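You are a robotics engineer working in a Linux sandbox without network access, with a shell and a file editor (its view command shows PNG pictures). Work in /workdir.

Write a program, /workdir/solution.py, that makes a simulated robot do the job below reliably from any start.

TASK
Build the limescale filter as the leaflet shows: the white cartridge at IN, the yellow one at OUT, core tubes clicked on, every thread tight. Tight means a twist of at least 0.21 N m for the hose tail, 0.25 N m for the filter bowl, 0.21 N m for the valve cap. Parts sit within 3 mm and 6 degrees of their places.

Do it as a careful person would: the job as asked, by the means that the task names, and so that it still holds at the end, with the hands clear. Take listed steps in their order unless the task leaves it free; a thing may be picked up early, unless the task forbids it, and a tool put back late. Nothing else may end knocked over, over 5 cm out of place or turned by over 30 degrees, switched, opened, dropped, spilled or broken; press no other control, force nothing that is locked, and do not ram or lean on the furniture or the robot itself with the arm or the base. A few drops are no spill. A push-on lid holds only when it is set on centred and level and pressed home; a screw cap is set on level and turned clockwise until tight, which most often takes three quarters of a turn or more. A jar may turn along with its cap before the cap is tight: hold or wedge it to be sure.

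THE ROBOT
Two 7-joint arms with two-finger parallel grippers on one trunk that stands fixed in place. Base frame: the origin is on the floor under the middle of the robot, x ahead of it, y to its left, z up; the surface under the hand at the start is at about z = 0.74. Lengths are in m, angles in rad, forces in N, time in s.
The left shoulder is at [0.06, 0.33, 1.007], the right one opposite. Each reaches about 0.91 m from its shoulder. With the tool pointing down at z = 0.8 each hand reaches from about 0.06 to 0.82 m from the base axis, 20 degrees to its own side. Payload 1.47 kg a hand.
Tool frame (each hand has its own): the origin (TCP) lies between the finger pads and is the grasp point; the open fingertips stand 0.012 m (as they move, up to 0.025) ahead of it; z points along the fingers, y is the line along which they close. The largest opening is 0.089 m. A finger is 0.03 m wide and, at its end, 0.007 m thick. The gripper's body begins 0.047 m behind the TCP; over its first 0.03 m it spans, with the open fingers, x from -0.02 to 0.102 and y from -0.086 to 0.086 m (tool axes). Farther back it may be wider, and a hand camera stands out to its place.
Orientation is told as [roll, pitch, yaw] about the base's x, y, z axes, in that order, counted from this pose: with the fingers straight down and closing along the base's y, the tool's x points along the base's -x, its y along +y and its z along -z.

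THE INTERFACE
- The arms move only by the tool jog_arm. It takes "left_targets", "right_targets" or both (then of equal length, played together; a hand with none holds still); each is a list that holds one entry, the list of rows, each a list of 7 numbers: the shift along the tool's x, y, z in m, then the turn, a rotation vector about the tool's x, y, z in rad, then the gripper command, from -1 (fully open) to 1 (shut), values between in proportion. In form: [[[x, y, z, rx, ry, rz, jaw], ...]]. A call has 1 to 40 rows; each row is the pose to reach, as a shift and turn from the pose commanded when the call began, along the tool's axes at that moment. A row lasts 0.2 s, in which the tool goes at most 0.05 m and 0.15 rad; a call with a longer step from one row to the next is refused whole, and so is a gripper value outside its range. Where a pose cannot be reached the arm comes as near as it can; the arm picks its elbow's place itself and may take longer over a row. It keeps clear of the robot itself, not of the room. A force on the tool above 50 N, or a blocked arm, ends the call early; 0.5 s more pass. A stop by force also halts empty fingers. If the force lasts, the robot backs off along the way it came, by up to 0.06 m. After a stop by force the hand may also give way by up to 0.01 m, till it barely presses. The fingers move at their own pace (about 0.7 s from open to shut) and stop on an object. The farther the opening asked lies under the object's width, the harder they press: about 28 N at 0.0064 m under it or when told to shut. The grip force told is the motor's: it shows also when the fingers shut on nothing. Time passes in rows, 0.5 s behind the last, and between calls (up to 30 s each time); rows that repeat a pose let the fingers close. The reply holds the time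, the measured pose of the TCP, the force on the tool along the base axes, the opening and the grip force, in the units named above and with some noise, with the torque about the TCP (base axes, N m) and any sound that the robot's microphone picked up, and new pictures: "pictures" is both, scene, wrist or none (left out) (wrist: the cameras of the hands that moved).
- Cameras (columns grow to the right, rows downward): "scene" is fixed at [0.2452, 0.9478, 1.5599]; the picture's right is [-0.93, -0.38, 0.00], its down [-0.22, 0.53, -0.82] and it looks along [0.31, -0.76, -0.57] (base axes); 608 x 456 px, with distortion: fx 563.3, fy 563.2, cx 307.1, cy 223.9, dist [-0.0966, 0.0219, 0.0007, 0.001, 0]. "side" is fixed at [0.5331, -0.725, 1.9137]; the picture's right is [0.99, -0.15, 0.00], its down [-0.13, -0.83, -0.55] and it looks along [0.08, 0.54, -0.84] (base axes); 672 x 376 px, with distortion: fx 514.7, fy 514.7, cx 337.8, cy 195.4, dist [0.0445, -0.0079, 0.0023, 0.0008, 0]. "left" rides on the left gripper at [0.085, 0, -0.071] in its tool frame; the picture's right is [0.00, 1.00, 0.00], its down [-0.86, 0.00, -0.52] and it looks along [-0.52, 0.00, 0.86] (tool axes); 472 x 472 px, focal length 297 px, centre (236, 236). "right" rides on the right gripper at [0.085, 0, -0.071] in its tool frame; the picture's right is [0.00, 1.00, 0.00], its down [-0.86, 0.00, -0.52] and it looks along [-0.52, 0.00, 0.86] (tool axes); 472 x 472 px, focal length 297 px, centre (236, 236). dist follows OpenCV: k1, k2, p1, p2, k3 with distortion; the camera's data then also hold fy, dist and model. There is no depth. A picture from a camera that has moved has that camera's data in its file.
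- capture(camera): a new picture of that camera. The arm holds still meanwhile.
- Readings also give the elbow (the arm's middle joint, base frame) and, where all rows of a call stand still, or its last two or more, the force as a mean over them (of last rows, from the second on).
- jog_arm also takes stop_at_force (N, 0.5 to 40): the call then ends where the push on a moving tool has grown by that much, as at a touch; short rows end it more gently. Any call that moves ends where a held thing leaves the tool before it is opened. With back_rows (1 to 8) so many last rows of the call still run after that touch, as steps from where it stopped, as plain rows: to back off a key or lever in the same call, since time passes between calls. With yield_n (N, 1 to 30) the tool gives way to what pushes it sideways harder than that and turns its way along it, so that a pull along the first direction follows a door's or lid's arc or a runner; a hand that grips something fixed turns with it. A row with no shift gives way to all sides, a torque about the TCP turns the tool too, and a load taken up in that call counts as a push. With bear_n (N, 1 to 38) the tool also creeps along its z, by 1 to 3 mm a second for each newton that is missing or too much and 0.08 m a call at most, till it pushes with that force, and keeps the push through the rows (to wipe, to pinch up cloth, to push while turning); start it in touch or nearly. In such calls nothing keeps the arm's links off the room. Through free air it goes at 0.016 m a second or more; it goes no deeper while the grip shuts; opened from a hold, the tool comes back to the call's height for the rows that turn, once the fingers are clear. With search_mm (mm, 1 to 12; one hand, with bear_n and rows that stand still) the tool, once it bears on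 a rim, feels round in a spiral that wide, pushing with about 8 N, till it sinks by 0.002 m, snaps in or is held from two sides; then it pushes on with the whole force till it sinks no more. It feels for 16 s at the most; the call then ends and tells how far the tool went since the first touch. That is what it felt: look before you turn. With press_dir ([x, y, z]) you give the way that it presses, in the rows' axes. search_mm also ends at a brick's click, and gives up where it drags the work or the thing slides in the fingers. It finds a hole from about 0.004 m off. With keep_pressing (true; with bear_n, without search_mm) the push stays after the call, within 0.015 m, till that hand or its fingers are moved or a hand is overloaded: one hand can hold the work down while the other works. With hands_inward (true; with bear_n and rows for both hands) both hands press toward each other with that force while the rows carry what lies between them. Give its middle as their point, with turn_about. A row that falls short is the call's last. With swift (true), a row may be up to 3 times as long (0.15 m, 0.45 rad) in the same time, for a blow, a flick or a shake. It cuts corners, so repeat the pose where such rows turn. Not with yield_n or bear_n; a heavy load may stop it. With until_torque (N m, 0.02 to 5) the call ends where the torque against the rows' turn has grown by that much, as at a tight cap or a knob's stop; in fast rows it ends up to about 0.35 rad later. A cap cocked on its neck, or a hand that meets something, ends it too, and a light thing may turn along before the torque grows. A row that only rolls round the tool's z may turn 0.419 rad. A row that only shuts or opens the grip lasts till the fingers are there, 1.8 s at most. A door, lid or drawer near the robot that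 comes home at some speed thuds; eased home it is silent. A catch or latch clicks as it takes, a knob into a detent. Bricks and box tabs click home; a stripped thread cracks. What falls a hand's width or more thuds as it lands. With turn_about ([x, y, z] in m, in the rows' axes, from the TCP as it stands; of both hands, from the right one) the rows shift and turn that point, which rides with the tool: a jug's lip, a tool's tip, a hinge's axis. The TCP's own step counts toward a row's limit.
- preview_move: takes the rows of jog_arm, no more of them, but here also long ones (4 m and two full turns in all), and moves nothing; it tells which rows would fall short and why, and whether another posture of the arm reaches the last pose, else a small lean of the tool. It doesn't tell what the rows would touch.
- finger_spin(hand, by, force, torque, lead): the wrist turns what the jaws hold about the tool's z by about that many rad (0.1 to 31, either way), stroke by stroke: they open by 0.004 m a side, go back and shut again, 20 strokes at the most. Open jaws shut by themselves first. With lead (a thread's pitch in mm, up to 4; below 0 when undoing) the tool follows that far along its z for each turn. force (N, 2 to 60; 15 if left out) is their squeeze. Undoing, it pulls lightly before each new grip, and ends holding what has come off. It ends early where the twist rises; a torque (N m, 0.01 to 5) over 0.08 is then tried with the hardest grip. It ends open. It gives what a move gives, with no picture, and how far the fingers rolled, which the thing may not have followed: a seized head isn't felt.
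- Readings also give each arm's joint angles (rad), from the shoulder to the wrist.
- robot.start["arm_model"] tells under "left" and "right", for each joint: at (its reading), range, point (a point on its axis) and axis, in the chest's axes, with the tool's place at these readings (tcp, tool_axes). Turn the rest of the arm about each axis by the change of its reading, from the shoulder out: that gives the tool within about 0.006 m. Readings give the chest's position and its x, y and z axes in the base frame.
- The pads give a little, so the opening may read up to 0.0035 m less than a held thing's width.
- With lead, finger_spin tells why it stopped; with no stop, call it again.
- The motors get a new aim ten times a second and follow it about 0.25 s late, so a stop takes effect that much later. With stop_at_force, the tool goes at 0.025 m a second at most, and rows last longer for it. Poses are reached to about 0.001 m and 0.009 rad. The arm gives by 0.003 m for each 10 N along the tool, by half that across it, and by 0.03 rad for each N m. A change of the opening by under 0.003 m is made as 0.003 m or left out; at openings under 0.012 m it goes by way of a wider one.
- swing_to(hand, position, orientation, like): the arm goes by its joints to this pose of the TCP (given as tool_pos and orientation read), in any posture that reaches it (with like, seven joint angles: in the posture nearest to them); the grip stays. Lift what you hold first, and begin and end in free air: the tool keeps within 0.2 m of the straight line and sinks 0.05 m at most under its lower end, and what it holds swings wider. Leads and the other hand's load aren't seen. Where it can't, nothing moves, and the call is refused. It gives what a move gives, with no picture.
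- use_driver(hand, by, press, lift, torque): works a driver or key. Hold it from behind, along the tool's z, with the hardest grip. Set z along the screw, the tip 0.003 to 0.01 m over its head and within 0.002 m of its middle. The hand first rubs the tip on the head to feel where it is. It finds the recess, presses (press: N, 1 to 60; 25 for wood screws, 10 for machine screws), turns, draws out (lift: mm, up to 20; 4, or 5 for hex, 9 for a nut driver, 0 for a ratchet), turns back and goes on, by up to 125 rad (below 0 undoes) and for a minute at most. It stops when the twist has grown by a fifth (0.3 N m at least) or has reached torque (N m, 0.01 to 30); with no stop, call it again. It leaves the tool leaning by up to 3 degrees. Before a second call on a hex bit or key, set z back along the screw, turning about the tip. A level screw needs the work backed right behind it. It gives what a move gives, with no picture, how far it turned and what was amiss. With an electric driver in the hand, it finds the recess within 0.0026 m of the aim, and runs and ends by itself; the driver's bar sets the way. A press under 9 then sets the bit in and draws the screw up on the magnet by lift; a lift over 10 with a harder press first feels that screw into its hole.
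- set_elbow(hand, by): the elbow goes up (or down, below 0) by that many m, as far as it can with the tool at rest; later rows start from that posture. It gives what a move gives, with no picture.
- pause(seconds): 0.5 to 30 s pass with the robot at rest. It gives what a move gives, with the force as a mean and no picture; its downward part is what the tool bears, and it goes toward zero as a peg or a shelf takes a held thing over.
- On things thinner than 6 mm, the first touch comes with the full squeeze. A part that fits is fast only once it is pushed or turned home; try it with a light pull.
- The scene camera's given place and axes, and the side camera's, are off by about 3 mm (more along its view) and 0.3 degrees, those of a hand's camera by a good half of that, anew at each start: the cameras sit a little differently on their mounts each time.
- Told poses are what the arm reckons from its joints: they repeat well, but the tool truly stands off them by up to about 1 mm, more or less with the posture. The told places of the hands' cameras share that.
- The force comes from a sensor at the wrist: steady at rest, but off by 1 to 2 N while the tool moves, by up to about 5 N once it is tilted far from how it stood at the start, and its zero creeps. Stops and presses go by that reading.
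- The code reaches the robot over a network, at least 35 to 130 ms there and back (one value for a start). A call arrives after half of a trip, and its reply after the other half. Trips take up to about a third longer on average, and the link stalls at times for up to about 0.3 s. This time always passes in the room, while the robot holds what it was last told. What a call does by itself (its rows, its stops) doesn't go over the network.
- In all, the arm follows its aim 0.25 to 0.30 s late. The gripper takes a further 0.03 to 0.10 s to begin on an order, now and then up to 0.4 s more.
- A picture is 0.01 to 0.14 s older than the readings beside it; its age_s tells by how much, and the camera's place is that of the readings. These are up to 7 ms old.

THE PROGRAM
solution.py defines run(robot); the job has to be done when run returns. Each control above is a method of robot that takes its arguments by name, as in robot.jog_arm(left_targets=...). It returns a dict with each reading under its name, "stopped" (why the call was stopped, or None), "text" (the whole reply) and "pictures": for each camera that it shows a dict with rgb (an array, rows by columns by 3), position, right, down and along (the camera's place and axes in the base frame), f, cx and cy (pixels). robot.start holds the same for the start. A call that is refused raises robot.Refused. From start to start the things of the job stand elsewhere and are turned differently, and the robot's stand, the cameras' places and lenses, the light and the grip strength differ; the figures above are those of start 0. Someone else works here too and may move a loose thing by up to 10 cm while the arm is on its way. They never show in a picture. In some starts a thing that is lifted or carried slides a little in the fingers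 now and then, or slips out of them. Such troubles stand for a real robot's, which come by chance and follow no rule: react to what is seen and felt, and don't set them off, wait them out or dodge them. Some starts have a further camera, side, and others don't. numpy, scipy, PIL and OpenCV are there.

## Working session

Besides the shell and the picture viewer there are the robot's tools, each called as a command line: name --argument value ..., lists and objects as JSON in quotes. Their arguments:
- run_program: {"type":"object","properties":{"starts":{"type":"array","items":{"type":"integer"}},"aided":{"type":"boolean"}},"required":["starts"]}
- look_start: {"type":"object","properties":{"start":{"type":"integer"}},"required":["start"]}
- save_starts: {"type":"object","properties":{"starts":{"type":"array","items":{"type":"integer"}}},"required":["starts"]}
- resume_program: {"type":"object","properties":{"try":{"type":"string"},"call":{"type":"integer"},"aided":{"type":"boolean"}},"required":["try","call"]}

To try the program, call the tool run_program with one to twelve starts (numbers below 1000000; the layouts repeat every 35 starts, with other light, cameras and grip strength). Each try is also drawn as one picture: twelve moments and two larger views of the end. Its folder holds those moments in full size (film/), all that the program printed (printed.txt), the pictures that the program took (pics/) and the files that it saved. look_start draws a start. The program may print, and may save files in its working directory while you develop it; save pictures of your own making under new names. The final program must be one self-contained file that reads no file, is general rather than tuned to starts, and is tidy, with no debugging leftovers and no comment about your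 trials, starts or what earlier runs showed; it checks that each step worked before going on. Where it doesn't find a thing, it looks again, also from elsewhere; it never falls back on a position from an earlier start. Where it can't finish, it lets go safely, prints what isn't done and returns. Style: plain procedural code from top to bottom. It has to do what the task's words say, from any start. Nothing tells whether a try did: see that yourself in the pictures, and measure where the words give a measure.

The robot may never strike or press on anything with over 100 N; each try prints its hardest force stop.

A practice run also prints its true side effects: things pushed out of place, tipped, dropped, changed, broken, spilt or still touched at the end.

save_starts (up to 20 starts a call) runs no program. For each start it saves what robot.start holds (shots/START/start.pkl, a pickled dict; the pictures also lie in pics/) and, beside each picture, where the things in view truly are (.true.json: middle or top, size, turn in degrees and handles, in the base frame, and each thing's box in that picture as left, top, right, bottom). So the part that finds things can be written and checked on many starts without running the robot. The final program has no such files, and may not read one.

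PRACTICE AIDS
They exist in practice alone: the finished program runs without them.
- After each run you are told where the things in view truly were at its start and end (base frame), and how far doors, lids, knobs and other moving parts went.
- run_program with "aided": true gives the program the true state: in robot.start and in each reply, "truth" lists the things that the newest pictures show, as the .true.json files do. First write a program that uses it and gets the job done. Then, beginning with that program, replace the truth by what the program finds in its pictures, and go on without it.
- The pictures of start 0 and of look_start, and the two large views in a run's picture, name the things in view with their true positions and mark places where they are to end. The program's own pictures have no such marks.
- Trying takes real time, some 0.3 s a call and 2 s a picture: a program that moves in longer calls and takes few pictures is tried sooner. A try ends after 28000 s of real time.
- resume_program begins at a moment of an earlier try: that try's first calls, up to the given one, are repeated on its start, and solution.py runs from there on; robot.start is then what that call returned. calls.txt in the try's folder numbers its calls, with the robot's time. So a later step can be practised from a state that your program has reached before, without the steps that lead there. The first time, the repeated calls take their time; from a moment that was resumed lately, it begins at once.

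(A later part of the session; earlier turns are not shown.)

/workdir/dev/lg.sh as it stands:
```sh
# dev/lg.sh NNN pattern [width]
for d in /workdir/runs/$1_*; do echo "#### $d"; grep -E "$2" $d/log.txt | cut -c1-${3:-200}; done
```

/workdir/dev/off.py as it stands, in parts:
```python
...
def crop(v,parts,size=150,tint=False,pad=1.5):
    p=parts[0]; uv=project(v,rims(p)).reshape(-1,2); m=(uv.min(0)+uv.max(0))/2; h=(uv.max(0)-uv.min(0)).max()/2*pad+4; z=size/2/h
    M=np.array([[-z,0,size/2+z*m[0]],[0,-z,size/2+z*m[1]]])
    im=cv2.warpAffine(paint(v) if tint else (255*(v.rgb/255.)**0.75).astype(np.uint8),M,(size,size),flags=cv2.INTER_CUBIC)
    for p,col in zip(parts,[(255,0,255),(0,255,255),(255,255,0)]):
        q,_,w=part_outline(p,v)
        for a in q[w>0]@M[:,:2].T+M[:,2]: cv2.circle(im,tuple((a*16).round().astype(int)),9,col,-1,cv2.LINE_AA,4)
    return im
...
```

run_program --starts '[246,250,253,258,267,272,276,279]'

```text
start 246: the program ran to its end; ended at 1253 s after 570 calls; force stops 0; side effects: none; picture: runs/031_start246/film.png
truly, at the start (base frame, m): filter head middle [0.687, 0.087, 0.772], turned -91.0 degrees; mesh strainer middle [0.489, -0.01, 0.758], turned 32.0 degrees; bowl gasket middle [0.64, 0.382, 0.757], turned -90.0 degrees; string cartridge middle [0.704, -0.137, 0.779], turned -2.0 degrees; centring ring middle [0.513, 0.368, 0.753], turned -108.0 degrees; mesh strainer middle [0.384, 0.034, 0.751], turned 77.0 degrees; bowl gasket middle [0.64, -0.218, 0.757], turned -90.0 degrees; crystal cartridge middle [0.646, 0.289, 0.779], turned -177.0 degrees; centring ring middle [0.51, -0.233, 0.753], turned 9.0 degrees; bypass valve middle [0.49, 0.159, 0.759], turned -164.0 degrees; hose tail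 middle [0.396, 0.118, 0.756], turned 170.0 degrees; core tube middle [0.555, 0.297, 0.784], turned -90.0 degrees; filter bowl middle [0.715, 0.317, 0.786], turned -90.0 degrees; hose tail middle [0.511, -0.071, 0.763], turned -150.0 degrees; core tube middle [0.555, -0.133, 0.784], turned -90.0 degrees; filter bowl middle [0.724, -0.225, 0.774], turned 148.0 degrees
truly, at the end (base frame, m): filter head middle [0.675, 0.091, 0.772], turned -93.0 degrees; mesh strainer middle [0.673, -0.027, 0.792], turned -5.0 degrees; bowl gasket middle [0.681, 0.142, 0.783], turned -56.0 degrees; string cartridge middle [0.681, 0.143, 0.813], turned -162.0 degrees; centring ring middle [0.682, 0.142, 0.851], turned -117.0 degrees; mesh strainer middle [0.684, 0.209, 0.792], turned 96.0 degrees; bowl gasket middle [0.677, 0.038, 0.783], turned -69.0 degrees; crystal cartridge middle [0.676, 0.038, 0.813], turned 173.0 degrees; centring ring middle [0.676, 0.039, 0.851], turned 11.0 degrees; bypass valve middle [0.648, 0.092, 0.793], turned 131.0 degrees; hose tail middle [0.684, 0.208, 0.806], turned -4.0 degrees; core tube middle [0.681, 0.142, 0.819], turned -85.0 degrees; filter bowl middle [0.681, 0.142, 0.824], turned -135.0 degrees; hose tail middle [0.673, -0.027, 0.806], turned -136.0 degrees; core tube middle [0.676, 0.039, 0.819], turned -58.0 degrees; filter bowl middle [0.676, 0.039, 0.824], turned 142.0 degrees
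Trouble: the part slipped out of the fingers.
The filter is built.

start 250: the program ran to its end; ended at 1331 s after 605 calls; force stops 0; side effects: none; picture: runs/031_start250/film.png
truly, at the start (base frame, m): filter head middle [0.663, 0.071, 0.772], turned -95.0 degrees; mesh strainer middle [0.492, 0.017, 0.758], turned 114.0 degrees; bowl gasket middle [0.64, 0.382, 0.757], turned -90.0 degrees; string cartridge middle [0.63, -0.128, 0.779], turned -90.0 degrees; centring ring middle [0.525, 0.361, 0.753], turned -55.0 degrees; mesh strainer middle [0.496, 0.055, 0.758], turned -113.0 degrees; bowl gasket middle [0.64, -0.218, 0.757], turned -90.0 degrees; crystal cartridge middle [0.636, 0.308, 0.779], turned 151.0 degrees; centring ring middle [0.558, -0.259, 0.753], turned 31.0 degrees; bypass valve middle [0.541, 0.035, 0.759], turned -15.0 degrees; hose tail middle [0.434, 0.217, 0.756], turned 36.0 degrees; core tube middle [0.555, 0.297, 0.784], turned -90.0 degrees; filter bowl middle [0.717, 0.278, 0.774], turned -170.0 degrees; hose tail middle [0.425, -0.07, 0.755], turned 53.0 degrees; core tube middle [0.555, -0.133, 0.784], turned -90.0 degrees; filter bowl middle [0.725, -0.174, 0.774], turned -104.0 degrees
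truly, at the end (base frame, m): filter head middle [0.662, 0.073, 0.772], turned -95.0 degrees; mesh strainer middle [0.655, -0.045, 0.792], turned 102.0 degrees; bowl gasket middle [0.671, 0.125, 0.783], turned -156.0 degrees; string cartridge middle [0.671, 0.124, 0.813], turned -14.0 degrees; centring ring middle [0.671, 0.124, 0.851], turned -81.0 degrees; mesh strainer middle [0.677, 0.19, 0.792], turned -98.0 degrees; bowl gasket middle [0.661, 0.02, 0.783], turned -34.0 degrees; crystal cartridge middle [0.661, 0.021, 0.813], turned 134.0 degrees; centring ring middle [0.661, 0.021, 0.851], turned 103.0 degrees; bypass valve middle [0.636, 0.076, 0.793], turned -21.0 degrees; hose tail middle [0.655, -0.045, 0.806], turned -134.0 degrees; core tube middle [0.671, 0.124, 0.819], turned -101.0 degrees; filter bowl middle [0.671, 0.124, 0.824], turned 40.0 degrees; hose tail middle [0.677, 0.19, 0.806], turned 47.0 degrees; core tube middle [0.661, 0.021, 0.819], turned -91.0 degrees; filter bowl middle [0.661, 0.021, 0.824], turned 144.0 degrees
Trouble: the cap is not where it was.
Trouble: the tail was met too early.
The filter is built.

start 253: the program ran to its end; ended at 1338 s after 589 calls; force stops 0; side effects: none; picture: runs/031_start253/film.png
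truly, at the start (base frame, m): filter head middle [0.701, 0.082, 0.772], turned -90.0 degrees; mesh strainer middle [0.541, 0.104, 0.758], turned -29.0 degrees; bowl gasket middle [0.69, 0.382, 0.757], turned -90.0 degrees; string cartridge middle [0.693, -0.144, 0.779], turned -18.0 degrees; centring ring middle [0.49, 0.358, 0.746], turned -111.0 degrees; mesh strainer middle [0.541, 0.171, 0.758], turned -80.0 degrees; bowl gasket middle [0.69, -0.218, 0.757], turned -90.0 degrees; crystal cartridge middle [0.694, 0.288, 0.779], turned 147.0 degrees; centring ring middle [0.545, -0.226, 0.753], turned 135.0 degrees; bypass valve middle [0.489, 0.202, 0.752], turned 176.0 degrees; hose tail middle [0.59, 0.222, 0.771], turned -90.0 degrees; core tube middle [0.605, 0.297, 0.784], turned -90.0 degrees; filter bowl middle [0.775, 0.299, 0.774], turned 133.0 degrees; hose tail middle [0.562, -0.047, 0.763], turned -39.0 degrees; core tube middle [0.605, -0.133, 0.784], turned -90.0 degrees; filter bowl middle [0.798, -0.151, 0.774], turned 73.0 degrees
truly, at the end (base frame, m): filter head middle [0.679, 0.091, 0.772], turned -94.0 degrees; mesh strainer middle [0.675, -0.027, 0.792], turned -29.0 degrees; bowl gasket middle [0.686, 0.142, 0.783], turned -73.0 degrees; string cartridge middle [0.687, 0.143, 0.813], turned -147.0 degrees; centring ring middle [0.687, 0.144, 0.851], turned -125.0 degrees; mesh strainer middle [0.691, 0.209, 0.792], turned -90.0 degrees; bowl gasket middle [0.68, 0.04, 0.783], turned -47.0 degrees; crystal cartridge middle [0.68, 0.04, 0.813], turned 145.0 degrees; centring ring middle [0.679, 0.04, 0.851], turned -1.0 degrees; bypass valve middle [0.653, 0.094, 0.793], turned 142.0 degrees; hose tail middle [0.691, 0.209, 0.806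], turned -92.0 degrees; core tube middle [0.687, 0.143, 0.819], turned -99.0 degrees; filter bowl middle [0.687, 0.143, 0.824], turned 93.0 degrees; hose tail middle [0.675, -0.027, 0.806], turned -37.0 degrees; core tube middle [0.679, 0.039, 0.819], turned -109.0 degrees; filter bowl middle [0.679, 0.039, 0.824], turned 102.0 degrees
Trouble: the bowl is not where it was.
The filter is built.

start 258: the program ran to its end; ended at 1233 s after 546 calls; force stops 0; side effects: none; picture: runs/031_start258/film.png
truly, at the start (base frame, m): filter head middle [0.651, 0.082, 0.772], turned -90.0 degrees; mesh strainer middle [0.497, 0.22, 0.758], turned 162.0 degrees; bowl gasket middle [0.64, 0.382, 0.757], turned -90.0 degrees; string cartridge middle [0.63, -0.128, 0.779], turned -90.0 degrees; centring ring middle [0.541, 0.353, 0.753], turned -27.0 degrees; mesh strainer middle [0.526, 0.161, 0.758], turned -44.0 degrees; bowl gasket middle [0.64, -0.218, 0.757], turned -90.0 degrees; crystal cartridge middle [0.636, 0.313, 0.779], turned -87.0 degrees; centring ring middle [0.506, -0.189, 0.753], turned -40.0 degrees; bypass valve middle [0.504, 0.117, 0.759], turned -72.0 degrees; hose tail middle [0.377, 0.165, 0.756], turned -179.0 degrees; core tube middle [0.555, 0.297, 0.784], turned -90.0 degrees; filter bowl middle [0.716, 0.289, 0.774], turned 135.0 degrees; hose tail middle [0.506, -0.085, 0.763], turned 87.0 degrees; core tube middle [0.555, -0.133, 0.784], turned -90.0 degrees; filter bowl middle [0.715, -0.251, 0.774], turned 14.0 degrees
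truly, at the end (base frame, m): filter head middle [0.645, 0.081, 0.772], turned -91.0 degrees; mesh strainer middle [0.652, 0.198, 0.792], turned 139.0 degrees; bowl gasket middle [0.65, 0.132, 0.783], turned -147.0 degrees; string cartridge middle [0.65, 0.133, 0.813], turned 153.0 degrees; centring ring middle [0.65, 0.132, 0.851], turned -47.0 degrees; mesh strainer middle [0.646, -0.037, 0.792], turned -62.0 degrees; bowl gasket middle [0.648, 0.029, 0.783], turned -36.0 degrees; crystal cartridge middle [0.648, 0.029, 0.813], turned -110.0 degrees; centring ring middle [0.648, 0.029, 0.851], turned -25.0 degrees; bypass valve middle [0.619, 0.082, 0.793], turned -82.0 degrees; hose tail middle [0.652, 0.199, 0.806], turned -33.0 degrees; core tube middle [0.65, 0.133, 0.819], turned -104.0 degrees; filter bowl middle [0.65, 0.133, 0.824], turned 32.0 degrees; hose tail middle [0.646, -0.037, 0.806], turned -44.0 degrees; core tube middle [0.648, 0.029, 0.819], turned -82.0 degrees; filter bowl middle [0.648, 0.029, 0.824], turned -19.0 degrees
The filter is built.

start 267: the program ran to its end; ended at 1420 s after 645 calls; force stops 0; side effects: none; picture: runs/031_start267/film.png
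truly, at the start (base frame, m): filter head middle [0.701, 0.132, 0.772], turned -90.0 degrees; mesh strainer middle [0.518, 0.15, 0.748], turned 87.0 degrees; bowl gasket middle [0.69, 0.432, 0.757], turned -90.0 degrees; string cartridge middle [0.68, -0.078, 0.779], turned -90.0 degrees; centring ring middle [0.595, 0.404, 0.753], turned -64.0 degrees; mesh strainer middle [0.583, 0.043, 0.758], turned -67.0 degrees; bowl gasket middle [0.69, -0.168, 0.757], turned -90.0 degrees; crystal cartridge middle [0.664, 0.368, 0.779], turned 106.0 degrees; centring ring middle [0.557, -0.235, 0.751], turned 140.0 degrees; bypass valve middle [0.539, 0.049, 0.759], turned -149.0 degrees; hose tail middle [0.563, 0.261, 0.763], turned -97.0 degrees; core tube middle [0.605, 0.347, 0.784], turned -90.0 degrees; filter bowl middle [0.765, 0.367, 0.786], turned -90.0 degrees; hose tail middle [0.787, -0.195, 0.763], turned 163.0 degrees; core tube middle [0.605, -0.083, 0.784], turned -90.0 degrees; filter bowl middle [0.782, -0.077, 0.774], turned -129.0 degrees
truly, at the end (base frame, m): filter head middle [0.694, 0.138, 0.772], turned -92.0 degrees; mesh strainer middle [0.703, 0.256, 0.792], turned -144.0 degrees; bowl gasket middle [0.7, 0.191, 0.783], turned -148.0 degrees; string cartridge middle [0.7, 0.19, 0.813], turned -108.0 degrees; centring ring middle [0.701, 0.19, 0.851], turned -79.0 degrees; mesh strainer middle [0.694, 0.02, 0.792], turned -41.0 degrees; bowl gasket middle [0.695, 0.087, 0.783], turned -2.0 degrees; crystal cartridge middle [0.697, 0.086, 0.813], turned 93.0 degrees; centring ring middle [0.697, 0.086, 0.851], turned 169.0 degrees; bypass valve middle [0.669, 0.139, 0.793], turned -151.0 degrees; hose tail middle [0.703, 0.256, 0.806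], turned 41.0 degrees; core tube middle [0.7, 0.19, 0.819], turned -103.0 degrees; filter bowl middle [0.7, 0.19, 0.824], turned -91.0 degrees; hose tail middle [0.694, 0.02, 0.806], turned -25.0 degrees; core tube middle [0.696, 0.086, 0.819], turned -59.0 degrees; filter bowl middle [0.696, 0.086, 0.824], turned -36.0 degrees
Trouble: the part slipped out of the fingers.
Trouble: the part slipped out of the fingers.
The filter is built.

start 272: the program ran to its end; ended at 1300 s after 583 calls; force stops 0; side effects: none; picture: runs/031_start272/film.png
truly, at the start (base frame, m): filter head middle [0.701, 0.032, 0.772], turned -90.0 degrees; mesh strainer middle [0.52, 0.008, 0.751], turned -1.0 degrees; bowl gasket middle [0.69, 0.332, 0.757], turned -90.0 degrees; string cartridge middle [0.645, -0.198, 0.779], turned 85.0 degrees; centring ring middle [0.587, 0.301, 0.753], turned 41.0 degrees; mesh strainer middle [0.482, 0.004, 0.751], turned 157.0 degrees; bowl gasket middle [0.69, -0.268, 0.757], turned -90.0 degrees; crystal cartridge middle [0.699, 0.217, 0.779], turned -10.0 degrees; centring ring middle [0.563, -0.28, 0.753], turned 113.0 degrees; bypass valve middle [0.517, 0.079, 0.752], turned -82.0 degrees; hose tail middle [0.575, -0.004, 0.763], turned -80.0 degrees; core tube middle [0.605, 0.247, 0.784], turned -90.0 degrees; filter bowl middle [0.765, 0.267, 0.786], turned -90.0 degrees; hose tail middle [0.543, -0.113, 0.763], turned -158.0 degrees; core tube middle [0.605, -0.183, 0.784], turned -90.0 degrees; filter bowl middle [0.826, -0.243, 0.772], turned -4.0 degrees
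truly, at the end (base frame, m): filter head middle [0.674, 0.028, 0.772], turned -91.0 degrees; mesh strainer middle [0.679, 0.145, 0.792], turned -8.0 degrees; bowl gasket middle [0.679, 0.079, 0.783], turned -70.0 degrees; string cartridge middle [0.679, 0.079, 0.813], turned -47.0 degrees; centring ring middle [0.679, 0.08, 0.851], turned 31.0 degrees; mesh strainer middle [0.677, -0.09, 0.792], turned 157.0 degrees; bowl gasket middle [0.678, -0.024, 0.783], turned -37.0 degrees; crystal cartridge middle [0.678, -0.024, 0.813], turned -50.0 degrees; centring ring middle [0.678, -0.024, 0.851], turned 135.0 degrees; bypass valve middle [0.648, 0.027, 0.793], turned -102.0 degrees; hose tail middle [0.68, 0.145, 0.806], turned 35.0 degrees; core tube middle [0.679, 0.079, 0.819], turned -95.0 degrees; filter bowl middle [0.679, 0.079, 0.824], turned -19.0 degrees; hose tail middle [0.677, -0.09, 0.806], turned 21.0 degrees; core tube middle [0.678, -0.024, 0.819], turned -85.0 degrees; filter bowl middle [0.678, -0.024, 0.824], turned -67.0 degrees
The filter is built.

start 276: the program ran to its end; ended at 1397 s after 627 calls; force stops 0; side effects: none; picture: runs/031_start276/film.png
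truly, at the start (base frame, m): filter head middle [0.701, 0.032, 0.772], turned -90.0 degrees; mesh strainer middle [0.582, 0.003, 0.758], turned 38.0 degrees; bowl gasket middle [0.69, 0.332, 0.757], turned -90.0 degrees; string cartridge middle [0.72, -0.172, 0.779], turned 4.0 degrees; centring ring middle [0.614, 0.353, 0.753], turned -112.0 degrees; mesh strainer middle [0.546, -0.058, 0.758], turned 30.0 degrees; bowl gasket middle [0.69, -0.268, 0.757], turned -90.0 degrees; crystal cartridge middle [0.681, 0.226, 0.779], turned -6.0 degrees; centring ring middle [0.532, -0.279, 0.752], turned 72.0 degrees; bypass valve middle [0.548, 0.094, 0.759], turned 100.0 degrees; hose tail middle [0.466, 0.125, 0.755], turned 46.0 degrees; core tube middle [0.605, 0.247, 0.784], turned -90.0 degrees; filter bowl middle [0.76, 0.251, 0.774], turned 171.0 degrees; hose tail middle [0.796, -0.198, 0.763], turned -168.0 degrees; core tube middle [0.605, -0.183, 0.784], turned -90.0 degrees; filter bowl middle [0.774, -0.284, 0.774], turned -173.0 degrees
truly, at the end (base frame, m): filter head middle [0.681, 0.021, 0.772], turned -89.0 degrees; mesh strainer middle [0.685, 0.139, 0.792], turned 40.0 degrees; bowl gasket middle [0.686, 0.073, 0.783], turned -56.0 degrees; string cartridge middle [0.685, 0.073, 0.813], turned -26.0 degrees; centring ring middle [0.685, 0.073, 0.851], turned -131.0 degrees; bowl gasket middle [0.686, -0.03, 0.783], turned -119.0 degrees; crystal cartridge middle [0.686, -0.03, 0.813], turned -114.0 degrees; centring ring middle [0.686, -0.031, 0.851], turned -18.0 degrees; bypass valve middle [0.655, 0.021, 0.793], turned 91.0 degrees; hose tail middle [0.684, 0.139, 0.806], turned -58.0 degrees; core tube middle [0.685, 0.073, 0.819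], turned -97.0 degrees; filter bowl middle [0.685, 0.073, 0.824], turned 54.0 degrees; hose tail middle [0.687, -0.097, 0.806], turned -18.0 degrees; core tube middle [0.686, -0.031, 0.819], turned -74.0 degrees; filter bowl middle [0.686, -0.031, 0.824], turned -83.0 degrees; valve cap middle [0.655, 0.021, 0.795], turned 120.0 degrees
Trouble: the gasket does not go down the OUT neck.
The filter is built.

start 279: the program ran to its end; ended at 1243 s after 584 calls; force stops 0; side effects: none; picture: runs/031_start279/film.png
truly, at the start (base frame, m): filter head middle [0.651, -0.018, 0.772], turned -90.0 degrees; mesh strainer middle [0.55, 0.01, 0.758], turned -149.0 degrees; bowl gasket middle [0.64, 0.282, 0.757], turned -90.0 degrees; string cartridge middle [0.63, -0.228, 0.779], turned -90.0 degrees; centring ring middle [0.565, 0.268, 0.753], turned -6.0 degrees; mesh strainer middle [0.418, -0.056, 0.751], turned -61.0 degrees; bowl gasket middle [0.64, -0.318, 0.757], turned -90.0 degrees; crystal cartridge middle [0.607, 0.165, 0.779], turned -50.0 degrees; centring ring middle [0.512, -0.301, 0.753], turned -54.0 degrees; bypass valve middle [0.413, 0.05, 0.752], turned -28.0 degrees; hose tail middle [0.553, 0.122, 0.763], turned -67.0 degrees; core tube middle [0.555, 0.197, 0.784], turned -90.0 degrees; filter bowl middle [0.715, 0.217, 0.786], turned -90.0 degrees; hose tail middle [0.462, -0.207, 0.755], turned 152.0 degrees; core tube middle [0.555, -0.233, 0.784], turned -90.0 degrees; filter bowl middle [0.752, -0.285, 0.774], turned -54.0 degrees
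truly, at the end (base frame, m): filter head middle [0.653, -0.02, 0.772], turned -90.0 degrees; mesh strainer middle [0.657, 0.097, 0.792], turned 172.0 degrees; bowl gasket middle [0.657, 0.031, 0.783], turned -49.0 degrees; string cartridge middle [0.657, 0.031, 0.813], turned -68.0 degrees; centring ring middle [0.657, 0.032, 0.851], turned -27.0 degrees; mesh strainer middle [0.657, -0.139, 0.792], turned -66.0 degrees; bowl gasket middle [0.657, -0.072, 0.783], turned -35.0 degrees; crystal cartridge middle [0.657, -0.072, 0.813], turned -148.0 degrees; centring ring middle [0.657, -0.073, 0.851], turned -44.0 degrees; bypass valve middle [0.627, -0.02, 0.793], turned -32.0 degrees; hose tail middle [0.657, 0.098, 0.806], turned 22.0 degrees; core tube middle [0.657, 0.032, 0.819], turned -97.0 degrees; filter bowl middle [0.657, 0.032, 0.824], turned -116.0 degrees; hose tail middle [0.657, -0.138, 0.806], turned 18.0 degrees; core tube middle [0.657, -0.072, 0.819], turned -76.0 degrees; filter bowl middle [0.657, -0.072, 0.824], turned 57.0 degrees
Trouble: the strainer is not where it was.
Trouble: the tube has been moved.
Trouble: the tube has been moved.
The filter is built.
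```

```bash
cd /workdir; awk '/===== fit strainer IN/{f=1} /===== fit gasket IN/{f=0} f' runs/031_start276/log.txt | grep -v nudge | cut -c1-210; ls runs/031_start276/ runs/031_start276/film
```

```text
[98 177s r461] ===== fit strainer IN port
[98 177s r461]    reach 2.9 [-18.1  -8.7   0. ]
[99 177s r462] grip str(582.5,2.0,758.4 m0.89) left merit 3.00 [582.5   2.  785.9] [ 1.9 -0.   0. ] [ 0.   0.  27.5] [-0. -0. -1.]
[101 179s r468]    again str(582.5,2.0,758.4 m0.89) -> str(583.3,2.2,758.4) 1.02
[106 187s r485]    closed 0.0159 [ 0.5  0.1 -0.4]
[110 190s r496]    slide [-0.  -0.9  0. ] [-0.    -0.001 -1.   ] [ 0.59  0.49  0.15  0.   -0.01]
[110 190s r496]    head 0.75 [1.  0.8 0. ] [-0. -0.  0.] yaw 4.7151
[115 195s r511]    lower gate 0.792 [ 0.9  0.2 -3.5] [  0.9   1.2 -10.1] True [ 0.3 -0.3  0.2] [-0.05  0.07  0.  ]
[116 197s r522]    pushed  [ 0.8  1.2 -1.3] [-1.8 -1.5  0.8]
[121 202s r544]    head 0.71 [0.9 0.8 0. ] [-0.  -0.1  0. ] yaw 4.7134
[121 202s r544]    seated strainer [ 0.4  0.1 -0.9] 0.64 [0.51 0.99]
[121 202s r544] ===== fit strainer OUT port
[121 202s r544]    reach 2.6 [-18.1  -8.7   0. ]
[123 206s r552] grip str(546.2,-59.1,758.4 m0.82) right merit 3.00 [546.2 -59.1 785.9] [2.65 0.   0.  ] [ 0.   0.  27.5] [-0. -0. -1.]
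[125 211s r562]    again str(546.2,-59.1,758.4 m0.82) -> str(547.5,-60.8,758.4) 0.98
[128 217s r575]    closed 0.0159 [ 0.2 -0.3 -0.2]
[132 220s r585]    slide [-0.   0.5  0. ] [ 0.026 -0.002 -1.   ] [ 0.53  0.42  0.2   0.03 -0.08]
[132 220s r585]    head 0.59 [ 1. -3.  0.] [-0.1  0.3  0. ] yaw 4.7214
[137 225s r597]    lower gate 0.792 [ 0.  -0.6 -3.2] [  0.1  -0.3 -11.1] True [0.5 0.6 0.2] [-0.01  0.09  0.  ]
[138 227s r608]    pushed  [-0.6 -0.6  0.7] [-1.3  0.4  8.1]
[143 232s r633]    head 0.56 [-0.4 -1.   0. ] [0.1 0.4 0. ] yaw 4.7184
[143 232s r633]    seated strainer [-0.4 -0.2 -1. ] 0.76 [0.41 0.99]
[143 232s r633] ===== fit cap valve port
[143 232s r633]    reach 3.4 [-18.1  -8.7   0. ]
[144 232s r634] grip cap(562.3,46.3,759.3 m1.01) right merit 3.00 [562.3  46.3 778.6] [-0.74  0.    0.  ] [ 0.   0.  19.3] [-0. -0. -1.]
[147 240s r650]    again cap(562.3,46.3,759.3 m1.01) -> cap(560.4,47.8,759.2) 1.09
[153 248s r668]    closed 0.0273 [ 0.4 -0.2 -0.4]
[157 251s r677]    slide [ 0.   0.3 -0.2] [ 0.031 -0.001 -1.   ] [1.05 0.92 0.62 0.67 0.61]
[157 251s r677]    head 0.6 [-3.2  0.9  0. ] [0.1 0.2 0. ] yaw 4.7139
[161 256s r694]    lower gate 0.805 [-0.2 -0.2 -3.2] [-0.1 -0.1 -4.5] True [0.5 0.5 0.8] [-0.05  0.04  0.02]
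[162 258s r703]    pushed  [-0.9 -0.6 -4.5] [-2.1 -1.3  7.8]
[163 258s r726]    NOTE the right tool went since the first touch: [0.0, 0.0017, -0.0056] | stopped in row 2 (right hand): it sank and bears again, or is held from two sides; the commanded pose is now the measu
[163 261s r726]    search the right tool went since the first touch: [0.0, 0.0017, -0.0056] | st [-0.9 -1.9  1.1] [1.1 0.2 0.7]
[170 338s r964]    spin fingers rolled: 18.902 | strokes: 8 | stopped: the twist at the wrist rose to the torque asked for z 815.1 0.0411 0.681
[178 347s r996]    tighten zero 0.010 0.21 0.26 0.32 0.30 [-4.7 -3.9 10.9] z 814.1
[179 349s r1007]    eased [3.2 1.5 0.3]
[182 352s r1013]    head 0.47 [ 1.4 -1.1  0. ] [ 0.  -0.2  0. ] yaw 4.7179
[182 352s r1013] ===== fit tail IN port
[182 352s r1013]    reach 3.9 [-18.1  -8.7   0. ]
[183 352s r1016] grip tai(468.4,125.1,754.4 t110 y-51 m0.98) right merit 3.74 [472.4 120.1 766.9] [-0.89  0.78  0.63] [-7.   0.  12.1] [-0.79  0.   -0.61]
[186 362s r1028]    again tai(468.4,125.1,754.4 t110 y-51 m0.98) -> tai(463.1,125.3,754.5 t110 y-52) 1.27
[188 368s r1036] grip tai(463.1,125.3,754.5 t110 y-52 m0.98) left merit 3.72 [465.9 121.7 769.7] [2.24 0.48 0.38] [ 5.   0.  15.1] [ 0.97  0.   -0.26]
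[190 372s r1043]    again tai(463.1,125.3,754.5 t110 y-52 m0.98) -> tai(467.3,123.8,754.4 t111 y-53) 0.95
[193 378s r1051]    closed 0.0321 [ 0.4  0.1 -0.1]
[195 379s r1056] put [418.9  78.9 771.5] [ 0.79 -0.74  0.74]
[197 386s r1071]    touched True [ 0.7 -0.6  0.6]
[200 389s r1076]    again tai(413.4,72.2,764.5) -> tai(414.8,73.5,764.5) 0.89
[201 389s r1077] grip tai(414.8,73.5,764.5) left merit 3.00 [414.8  73.5 771.6] [-2.98  0.   -0.  ] [0.  0.  7.1] [-0. -0. -1.]
[204 395s r1088]    again tai(414.8,73.5,764.5) -> tai(414.6,73.9,764.5) 1.06
[208 403s r1100]    closed 0.0312 [ 0.4  0.2 -0.9]
[212 407s r1110]    slide [ 0.  -0.8  1.1] [ 0.002 -0.004 -1.   ] [0.98 0.76 0.53 0.5  0.4 ]
[212 407s r1110]    head 0.76 [0.6 2.4 0. ] [0.2 0.  0. ] yaw 4.7125
[216 412s r1122]    lower gate 0.804 [-0.1 -0.3 -3.4] [-0.2  0.2 -4.6] True [ 1.4 -1.2 -0.5] [ 0.05 -0.04 -0.01]
[217 414s r1130]    pushed  [-0.1  0.2  0.1] [-1.9 -0.8  7.4]
[222 491s r1369]    spin fingers rolled: 18.658 | strokes: 8 | stopped: the twist at the wrist rose to the torque asked for z 815.1 0.0477 -1.319
[228 498s r1392]    tighten zero 0.000 0.29 0.36 [-5.4  0.6  9. ] z 813.0
[229 500s r1401]    eased [-2.6  0.3  1.2]
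[232 503s r1406]    head 0.75 [ 0.3 -0.2  0. ] [ 0. -0.  0.] yaw 4.7069
[232 503s r1406] ===== fit tail OUT port
[232 503s r1406]    reach 3.7 [-18.1  -8.7   0. ]
[234 507s r1412] grip tai(796.7,-199.2,760.0 t94 y-168 m0.99) right merit 2.88 [ 796.8 -199.1  778.7] [-2.93  0.1  -0.46] [-8.5  0.  16.6] [-0.92  0.   -0.38]
[236 511s r1418]    again tai(796.7,-199.2,760.0 t94 y-168 m0.99) -> tai(797.3,-195.8,760.4 t89 y-167) 1.0
[239 518s r1426]    closed 0.0312 [-0.2 -0.   0.1]
[241 519s r1432] put [ 473.2 -108.   775.1] [3.14 0.   0.73]
[243 526s r1446]    touched True [ 1.   1.  -1.7]
[246 528s r1451]    again tai(465.6,-107.0,764.5) -> tai(477.3,-108.0,764.3) 1.03
[247 528s r1452] grip tai(477.3,-108.0,764.3) right merit 3.00 [ 477.3 -108.   771.4] [-0.99  0.    0.  ] [0.  0.  7.1] [-0. -0. -1.]
[249 533s r1457]    again tai(477.3,-108.0,764.3) -> tai(474.1,-106.5,764.3) 1.01
[252 540s r1466]    closed 0.0309 [-0.1  0.   0.5]
[256 544s r1475]    slide [ 0.1 -0.3  1.1] [ 0.015 -0.003 -1.   ] [0.92 0.67 0.47 0.42 0.45]
[256 544s r1475]    head 0.57 [-0.  -1.9  0. ] [0.1 0.2 0. ] yaw 4.7102
[261 550s r1490]    lower gate 0.804 [ 0.3 -0.2 -3.3] [-0.2  0.1 -5.5] True [0.6 0.  0.7] [0.07 0.07 0.02]
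[262 551s r1497]    pushed  [-0.5  0.  -5.3] [-2.4 -1.5  7.5]
[263 551s r1522]    NOTE the right tool went since the first touch: [-0.0004, 0.0025, -0.0057] | stopped in row 2 (right hand): it sank and bears again, or is held from two sides; the commanded pose is now the 
[263 557s r1522]    search the right tool went since the first touch: [-0.0004, 0.0025, -0.0057]  [-0.3 -2.1  0.6] [ 0.5 -0.3  1.1]
[270 636s r1756]    spin fingers rolled: 18.727 | strokes: 8 | stopped: the twist at the wrist rose to the torque asked for z 813.6 0.0477 0.862
[276 644s r1781]    tighten zero 0.010 0.30 0.42 [-4.3 -4.   9.6] z 813.5
[277 646s r1789]    eased [ 2.8 -1.1  0. ]
[280 649s r1795]    head 0.61 [ 0.1 -5.1  0. ] [-0.1  0.   0. ] yaw 4.7082
runs/031_start276/:
calls.txt
film
film.png
lk
log.txt
ov
pics
printed.txt
solution.py
st

runs/031_start276/film:
00_0s.png
01_26s.png
02_86s.png
03_123s.png
04_165s.png
05_206s.png
06_338s.png
07_491s.png
08_671s.png
09_830s.png
10_1080s.png
11_1397s.png
```

```bash
cd /workdir && sh dev/lg.sh 031 'TROUBLE|press |tighten|seated (str|val|gas)|END' 175 | awk '{ if ($0 ~ /tighten/) { n=split($0,a," "); s=""; for(i=1;i<=n;i++) if (a[i] ~ /^\[/ && i>3) {print a[1], "tighten", a[i-3], a[i-2], a[i-1], "n=" i-7; break} } else print }'
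```

```text
#### /workdir/runs/031_start246
[99 187s r439]    seated valve [-0.4  0.5 -0.8] 0.72 [0.63 0.99]
[120 215s r506]    seated strainer [-0.5 -0.1 -0. ] 0.78 [0.46 0.99]
[136 233s r553]    seated strainer [0.2 0.2 0.1] 0.67 [0.38 0.99]
[169 tighten 0.27 0.27 0.35 n=6
[181 377s r990] TROUBLE the part slipped out of the fingers
[224 tighten 0.24 0.32 0.37 n=5
[274 tighten 0.24 0.29 0.31 n=4
[297 693s r1879]    seated gasket [-0.7 -0.1  2.9] 0.5 [0.51 0.22]
[303 702s r1894]    seated gasket [-0.4 -0.  -0.3] 0.77 [0.68 0.29]
[340 759s r2017]    seated gasket [ 0.7 -0.4 -0.7] 0.78 [0.76 0.32]
[356 782s r2067]    press 20 heard: snap -0.3
[382 831s r2225]    press 20 heard: snap -0.8
[527 tighten 0.010 0.52 0.59 n=2
[565 tighten 0.13 0.21 0.58 n=3
[570 1253s r3363] END real 3363
#### /workdir/runs/031_start250
[106 196s r461]    seated valve [ 0.2  0.2 -1.2] 0.57 [0.62 0.99]
[125 223s r541]    seated strainer [ 0.4  0.1 -0.7] 0.7 [0.49 0.99]
[141 243s r593]    seated strainer [-0.1  0.  -0.7] 0.68 [0.38 1.  ]
[144 246s r600] TROUBLE the cap is not where it was
[201 tighten 0.25 0.29 0.34 n=6
[228 462s r1103] TROUBLE the tail was met too early
[286 tighten 0.16 0.28 0.40 n=4
[330 tighten 0.06 0.28 0.31 n=13
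[352 807s r1921]    seated gasket [ 0.2  0.6 -0.2] 0.95 [0.65 0.26]
[372 836s r1990]    seated gasket [-0.1 -0.8 -0.2] 0.64 [0.67 0.26]
[393 872s r2079]    press 20 heard: snap -0.7
[414 903s r2145]    press 20 heard: snap -0.0
[562 tighten 0.000 0.35 0.40 n=2
[600 tighten 0.000 0.45 0.70 n=2
[605 1331s r3272] END real 3272
#### /workdir/runs/031_start253
[112 213s r529]    seated valve [ 0.   0.5 -0.6] 0.57 [0.64 0.99]
[131 240s r616]    seated strainer [-0.3  0.  -0.9] 0.73 [0.5  0.99]
[154 275s r728]    seated strainer [ 0.5 -0.7 -1.8] 0.7 [0.44 0.99]
[190 tighten 0.26 0.30 0.29 n=6
[227 tighten 0.21 0.29 0.31 n=6
[281 tighten 0.21 0.25 0.34 n=3
[303 727s r1934]    seated gasket [-0.7 -0.6  0.1] 0.86 [0.67 0.23]
[339 785s r2062]    seated gasket [ 0.2  0.8 -0.2] 0.95 [0.72 0.29]
[356 812s r2133]    press 20 heard: snap -1.1
[394 878s r2277]    press 20 heard: snap -1.7
[538 tighten 0.000 0.36 0.44 n=2
[545 1201s r3094] TROUBLE the bowl is not where it was
[584 tighten -0.010 0.33 0.52 n=2
[589 1337s r3508] END real 3508
#### /workdir/runs/031_start258
[110 210s r512]    seated valve [ 0.1  0.1 -0.8] 0.65 [0.54 0.99]
[128 230s r564]    seated strainer [ 0.1 -0.1 -1.6] 0.54 [0.48 0.99]
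[148 252s r622]    seated strainer [-0.1  0.2 -0.2] 0.67 [0.39 0.99]
[176 tighten -0.010 0.35 0.29 n=2
[238 tighten 0.23 0.26 0.37 n=4
[273 tighten 0.23 0.30 0.38 n=4
[295 695s r1825]    seated gasket [ 0.  -0.1 -1.2] 0.95 [0.71 0.33]
[314 723s r1885]    seated gasket [ 0.4 -0.1 -0.4] 0.8 [0.76 0.32]
[334 753s r1950]    press 20 heard: snap -0.1
[359 792s r2063]    press 20 heard: snap -0.9
[502 tighten 0.010 0.26 0.61 n=2
[541 tighten 0.010 0.48 0.52 n=2
[546 1233s r3404] END real 3404
#### /workdir/runs/031_start267
[97 179s r455]    seated valve [-0.  -0.2 -0.7] 0.58 [0.63 0.99]
[108 202s r513] TROUBLE the part slipped out of the fingers
[176 324s r893]    seated strainer [ 0.   0.2 -1.9] 0.74 [0.44 1.  ]
[195 348s r952]    seated strainer [-0.  -1.  -1.6] 0.69 [0.38 0.99]
[222 tighten 0.24 0.29 0.32 n=5
[269 tighten -0.010 0.27 0.35 n=2
[322 tighten -0.020 0.30 0.33 n=2
[344 798s r2232]    seated gasket [-0.1  0.4  0.1] 0.98 [0.69 0.27]
[382 858s r2371]    seated gasket [-0.5  0.2  0.5] 0.95 [0.69 0.26]
[398 880s r2420]    press 20 heard: snap -0.4
[422 915s r2519]    press 20 heard: snap -0.7
[555 1138s r3037] TROUBLE the part slipped out of the fingers
[598 tighten -0.020 0.24 0.50 n=2
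[640 tighten -0.020 0.56 0.51 n=2
[645 1420s r3965] END real 3965
#### /workdir/runs/031_start272
[87 154s r408]    seated valve [-0.1 -0.6 -1.5] 0.57 [0.68 0.99]
[105 176s r461]    seated strainer [-0.3 -0.3 -0.4] 0.69 [0.26 0.99]
[124 206s r528]    seated strainer [ 0.3  0.5 -0.2] 0.68 [0.37 0.99]
[163 tighten 0.23 0.28 0.34 n=5
[219 tighten 0.010 0.26 0.33 n=2
[271 tighten 0.000 0.28 0.38 n=2
[298 695s r1857]    seated gasket [ 0.2 -0.8 -0.7] 0.75 [0.74 0.3 ]
[318 726s r1919]    seated gasket [-0.2  0.2 -0.9] 0.75 [0.75 0.32]
[336 757s r1980]    press 20 heard: snap -0.9
[363 803s r2088]    press 20 heard: snap -0.0
[536 tighten -0.010 0.40 0.61 n=2
[577 tighten 0.000 0.35 0.55 n=2
[583 1300s r3408] END real 3408
#### /workdir/runs/031_start276
[98 177s r461]    seated valve [ 0.1 -0.1 -0.3] 0.66 [0.57 0.99]
[121 202s r544]    seated strainer [ 0.4  0.1 -0.9] 0.64 [0.51 0.99]
[143 232s r633]    seated strainer [-0.4 -0.2 -1. ] 0.76 [0.41 0.99]
[178 tighten 0.26 0.32 0.30 n=4
[228 tighten 0.000 0.29 0.36 n=2
[276 tighten 0.010 0.30 0.42 n=2
[299 678s r1849]    seated gasket [ 0.1 -0.2 -1. ] 0.78 [0.73 0.31]
[318 709s r1912]    seated gasket [-0.4  0.1  2.2] 0.59 [0.53 0.23]
[324 723s r1958]    seated gasket [ 0.1  0.2 -0. ] 0.47 [0.19 0.28]
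[330 742s r2024]    seated gasket [ 0.  -0.2  1.6] 0.12 [0.18 0.27]
[336 757s r2062]    seated gasket [-0.4  0.1 -0.1] 0.55 [0.67 0.28]
[338 761s r2072] TROUBLE the gasket does not go down the OUT neck
[345 767s r2086]    seated gasket [-0.4  0.7  0.3] 0.62 [0.62 0.23]
[350 775s r2101]    seated gasket [-0.4  0.6  0.3] 0.67 [0.64 0.26]
[369 809s r2189]    press 20 heard: snap -0.9
[391 842s r2267]    press 20 heard: snap -0.6
[577 tighten -0.020 0.47 0.60 n=2
[622 tighten 0.020 0.55 0.58 n=2
[627 1397s r3949] END real 3949
#### /workdir/runs/031_start279
[69 121s r331]    seated valve [-0.   0.2 -1.4] 0.51 [0.69 0.99]
[73 130s r348] TROUBLE the strainer is not where it was
[101 168s r440]    seated strainer [ 0.3 -0.2 -0.4] 0.73 [0.47 0.99]
[123 194s r497]    seated strainer [ 0.3 -0.4 -0.1] 0.67 [0.33 0.99]
[164 tighten 0.28 0.30 0.31 n=12
[171 325s r930] TROUBLE the tube has been moved
[184 343s r959] TROUBLE the tube has been moved
[238 tighten 0.20 0.29 0.31 n=3
[295 tighten 0.23 0.21 0.39 n=10
[319 674s r1775]    seated gasket [ 0.4 -0.4 -0.8] 0.61 [0.77 0.31]
[338 703s r1829]    seated gasket [-0.2 -0.2  2.3] 0.37 [0.47 0.25]
[346 712s r1847]    seated gasket [ 0.2  0.4 -0.4] 0.78 [0.8  0.35]
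[363 739s r1890]    press 20 heard: snap 0.2
[388 778s r2001]    press 20 heard: snap -0.9
[536 tighten -0.010 0.70 0.54 n=2
[578 tighten 0.000 0.27 0.55 n=2
[584 1243s r3384] END real 3384
```

```bash
cd /workdir && ls runs/031_start276/ov | awk '$0>="0143" && $0<="0351"' | tr '\n' ' '; awk '/===== fit gasket OUT/{f=1} /===== fit tube IN/{f=0} f' runs/031_start276/log.txt | grep -v nudge | cut -c1-170; for s in 246 279; do echo; awk '/===== fit gasket IN/{f=1} /===== fit tube IN/{f=0} f' runs/031_start$s/log.txt | grep -E "=====|held|hooked|seated|tips|head" | cut -c1-170; done
```

```text
0143_8.jpg 0143_9.jpg 0147_0.jpg 0157_1.jpg 0182_2.jpg 0186_3.jpg 0190_4.jpg 0200_5.jpg 0204_6.jpg 0212_7.jpg 0232_8.jpg 0236_9.jpg 0246_0.jpg 0249_1.jpg 0256_2.jpg 0280_3.jpg 0284_4.jpg 0289_5.jpg 0293_6.jpg 0293_7.jpg 0299_8.jpg 0299_9.jpg 0303_0.jpg 0308_1.jpg 0312_2.jpg 0312_3.jpg 0318_4.jpg 0318_5.jpg 0324_6.jpg 0324_7.jpg 0330_8.jpg 0330_9.jpg 0336_0.jpg 0336_1.jpg 0342_2.jpg 0345_3.jpg 0345_4.jpg 0350_5.jpg 0350_6.jpg [299 678s r1849] ===== fit gasket OUT neck
[299 678s r1849]    reach 3.2 [-18.1  -8.7   0. ]
[301 684s r1856] grip gas(689.5,-269.0,756.4 m0.93) right merit 2.99 [ 687.8 -246.4  780.5] [-3.07  0.    0.  ] [ 0.  22.6 24.1] [-0. -0. -1.]
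[303 688s r1862]    again gas(689.5,-269.0,756.4 m0.93) -> gas(690.7,-268.8,756.3) 1.01
[306 694s r1870]    floor [-0.1  0.   0. ] 1.0 [0.7 0.4 0.9]
[307 695s r1875]    closed 0.0105 [-0.2  0.2  0.2]
[308 695s r1876]    held [ 0.7 23.4 23. ] [0.4 0.8 0. ] [-0.001 -0.065 -0.998] 0.63
[312 700s r1890]    held [ 1.  23.4 23.6] [0.4 0.  0.6] [ 0.002 -0.088 -0.996] 0.77
[312 700s r1890]    head 0.68 [ 0.5 -4.3  0. ] [0.  0.1 0. ] yaw 4.7094
[314 704s r1900]    hooked [-0.8 -1.9  1.2] [-1.4  3.1 -2.9]
[318 709s r1912]    head 0.56 [-0.  1.  0.] [0.1 0.1 0. ] yaw 4.7101
[318 709s r1912]    seated gasket [-0.4  0.1  2.2] 0.59 [0.53 0.23]
[320 712s r1919]    gasket tips 801.3 0.0468 True
[321 712s r1953]    NOTE the right tool went since the first touch: [-0.0043, 0.0053, -0.0148] | stopped in row 2 (right hand): it sank and bears again, or is held from t
[321 721s r1953]    rubbed [ -4.3   6.5 786.4] [-0.4 -0.2  0.9] the right tool went since the first touch: [-0.0043, 0.0053, -0.0148] | stopped in row 2 (right hand): it 
[324 723s r1958]    head 0.43 [-0.1 -0.1  0. ] [0.2 0.  0. ] yaw 4.7048
[324 723s r1958]    seated gasket [ 0.1  0.2 -0. ] 0.47 [0.19 0.28]
[326 726s r1966]    gasket tips 801.1 0.0465 True
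[327 726s r2014]    NOTE the right tool went since the first touch: [-0.0024, 0.0049, -0.0147] | stopped in row 2 (right hand): it sank and bears again, or is held from t
[327 737s r2014]    rubbed [ -2.3   5.1 786.2] [0.2 0.2 1. ] the right tool went since the first touch: [-0.0024, 0.0049, -0.0147] | stopped in row 2 (right hand): it san
[330 742s r2024]    head 0.44 [-0.8  0.3  0. ] [0.1 0.1 0. ] yaw 4.7068
[330 742s r2024]    seated gasket [ 0.  -0.2  1.6] 0.12 [0.18 0.27]
[332 746s r2031]    gasket tips 801.5 0.0468 True
[333 746s r2052]    NOTE the right tool went since the first touch: [0.0015, 0.0025, -0.0158] | stopped in row 2 (right hand): it sank and bears again, or is held from tw
[333 752s r2052]    rubbed [  1.3   3.2 785.4] [0.  0.2 1.1] the right tool went since the first touch: [0.0015, 0.0025, -0.0158] | stopped in row 2 (right hand): it sank
[336 757s r2062]    head 0.51 [1.  0.6 0. ] [0.1 0.1 0. ] yaw 4.7080
[336 757s r2062]    seated gasket [-0.4  0.1 -0.1] 0.55 [0.67 0.28]
[338 761s r2072]    gasket tips 785.4 0.0468 True
[338 761s r2072] TROUBLE the gasket does not go down the OUT neck
[339 763s r2076] ===== fit gasket OUT neck
[339 763s r2076]    reach 3.2 [-18.1  -8.7   0. ]
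[342 765s r2082]    head 0.47 [ 0.1 -0.8  0. ] [ 0.1 -0.1  0. ] yaw 4.7392
[345 767s r2086]    head 0.55 [-0.5 -0.7  0. ] [-0.  -0.1  0. ] yaw 4.7479
[345 767s r2086]    seated gasket [-0.4  0.7  0.3] 0.62 [0.62 0.23]
[347 772s r2095]    gasket tips 785.4 0.0468 True
[350 775s r2101]    head 0.51 [ 0.1 -0.2  0. ] [-0. -0.  0.] yaw 4.7475
[350 775s r2101]    seated gasket [-0.4  0.6  0.3] 0.67 [0.64 0.26]

[278 671s r1825] ===== fit gasket IN neck
[286 681s r1847]    held [ -0.4 -23.4  22.5] [-0.4 -0.8 -0.2] [-0.006  0.042 -0.999] 0.71
[290 685s r1856]    held [ -0.4 -24.   22.7] [ 0.  -0.6  0.2] [-0.001  0.043 -0.999] 0.71
[290 685s r1857]    head 0.7 [-0.6 -0.2  0. ] [0. 0. 0.] yaw 4.6698
[293 690s r1869]    hooked [-0.2  2.7  0.9] [-1.4 -3.8 -2.4]
[297 693s r1879]    head 0.74 [-0.2 -0.4  0. ] [-0.   0.1  0. ] yaw 4.6709
[297 693s r1879]    seated gasket [-0.7 -0.1  2.9] 0.5 [0.51 0.22]
[300 699s r1888]    gasket tips 785.5 0.0473 True
[303 702s r1894]    head 0.75 [0.  0.6 0. ] [0. 0. 0.] yaw 4.6710
[303 702s r1894]    seated gasket [-0.4 -0.  -0.3] 0.77 [0.68 0.29]
[303 702s r1894] ===== fit gasket OUT neck
[312 718s r1925]    held [ 0.4 22.6 23.2] [ 0.9 -0.   0.2] [ 0.005 -0.023 -1.   ] 0.67
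[330 747s r1980]    held [ -0.5 -23.2  22.7] [-0.7 -0.6 -0.2] [-0.037  0.012 -0.999] 0.64
[334 751s r1991]    held [ -0.5 -23.8  24. ] [-0.  -0.6  1.3] [-0.03   0.015 -0.999] 0.74
[334 751s r1992]    head 0.6 [ 1.1 -0.8  0. ] [0.  0.2 0. ] yaw 4.6728
[336 755s r2005]    hooked [1.1 2.4 0.3] [-0.5 -5.1 -2.7]
[340 759s r2017]    head 0.68 [-0.7  0.2  0. ] [-0.1 -0.   0. ] yaw 4.6749
[340 759s r2017]    seated gasket [ 0.7 -0.4 -0.7] 0.78 [0.76 0.32]

[299 644s r1721] ===== fit gasket IN neck
[309 662s r1747]    held [ -0.7 -24.1  21.8] [-0.5 -1.5 -1.3] [ 0.013  0.111 -0.994] 0.57
[313 666s r1758]    held [ -0.3 -24.5  21.8] [ 0.3 -0.4  0. ] [ 0.019  0.121 -0.992] 0.6
[313 666s r1758]    head 0.62 [-1.7  1.   0. ] [-0.1  0.   0. ] yaw 4.7177
[315 670s r1767]    hooked [0.1 2.6 1.2] [-2.2 -5.  -3.7]
[319 674s r1775]    head 0.63 [0.4 0.5 0. ] [0.1 0.1 0. ] yaw 4.7137
[319 674s r1775]    seated gasket [ 0.4 -0.4 -0.8] 0.61 [0.77 0.31]
[319 674s r1775] ===== fit gasket OUT neck
[328 691s r1800]    held [  0.8 -22.   23.8] [0.6 0.6 0.7] [ 0.013 -0.001 -1.   ] 0.63
[332 695s r1813]    held [ -0.  -21.1  23.9] [-0.8  0.8  0.1] [ 0.003  0.006 -1.   ] 0.72
[332 695s r1813]    head 0.76 [ 2.5 -2.2  0. ] [-0.   0.1  0. ] yaw 4.7180
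[334 700s r1822]    hooked [-0.4  2.3  0.6] [-1.4 -4.2 -1.1]
[338 703s r1829]    head 0.73 [-0.2  0.1  0. ] [-0.1  0.   0. ] yaw 4.7189
[338 703s r1829]    seated gasket [-0.2 -0.2  2.3] 0.37 [0.47 0.25]
[343 710s r1842]    gasket tips 784.7 0.0477 True
[346 712s r1847]    head 0.7 [ 0.1 -0.   0. ] [-0.1 -0.   0. ] yaw 4.7183
[346 712s r1847]    seated gasket [ 0.2  0.4 -0.4] 0.78 [0.8  0.35]
```

```bash
cd /workdir && python3 -c "
from PIL import Image
import numpy as np
fs=['0256_2','0312_2','0318_5','0324_7','0330_9','0336_1','0345_3','0350_5']
ims=[np.array(Image.open(f'runs/031_start276/ov/{f}.jpg').crop((122,100,822,800)).resize((480,480))) for f in fs]
Image.fromarray(np.vstack([np.hstack(ims[:4]),np.hstack(ims[4:])])).save('pics/m.png')
"
```

```text
(no output)
```

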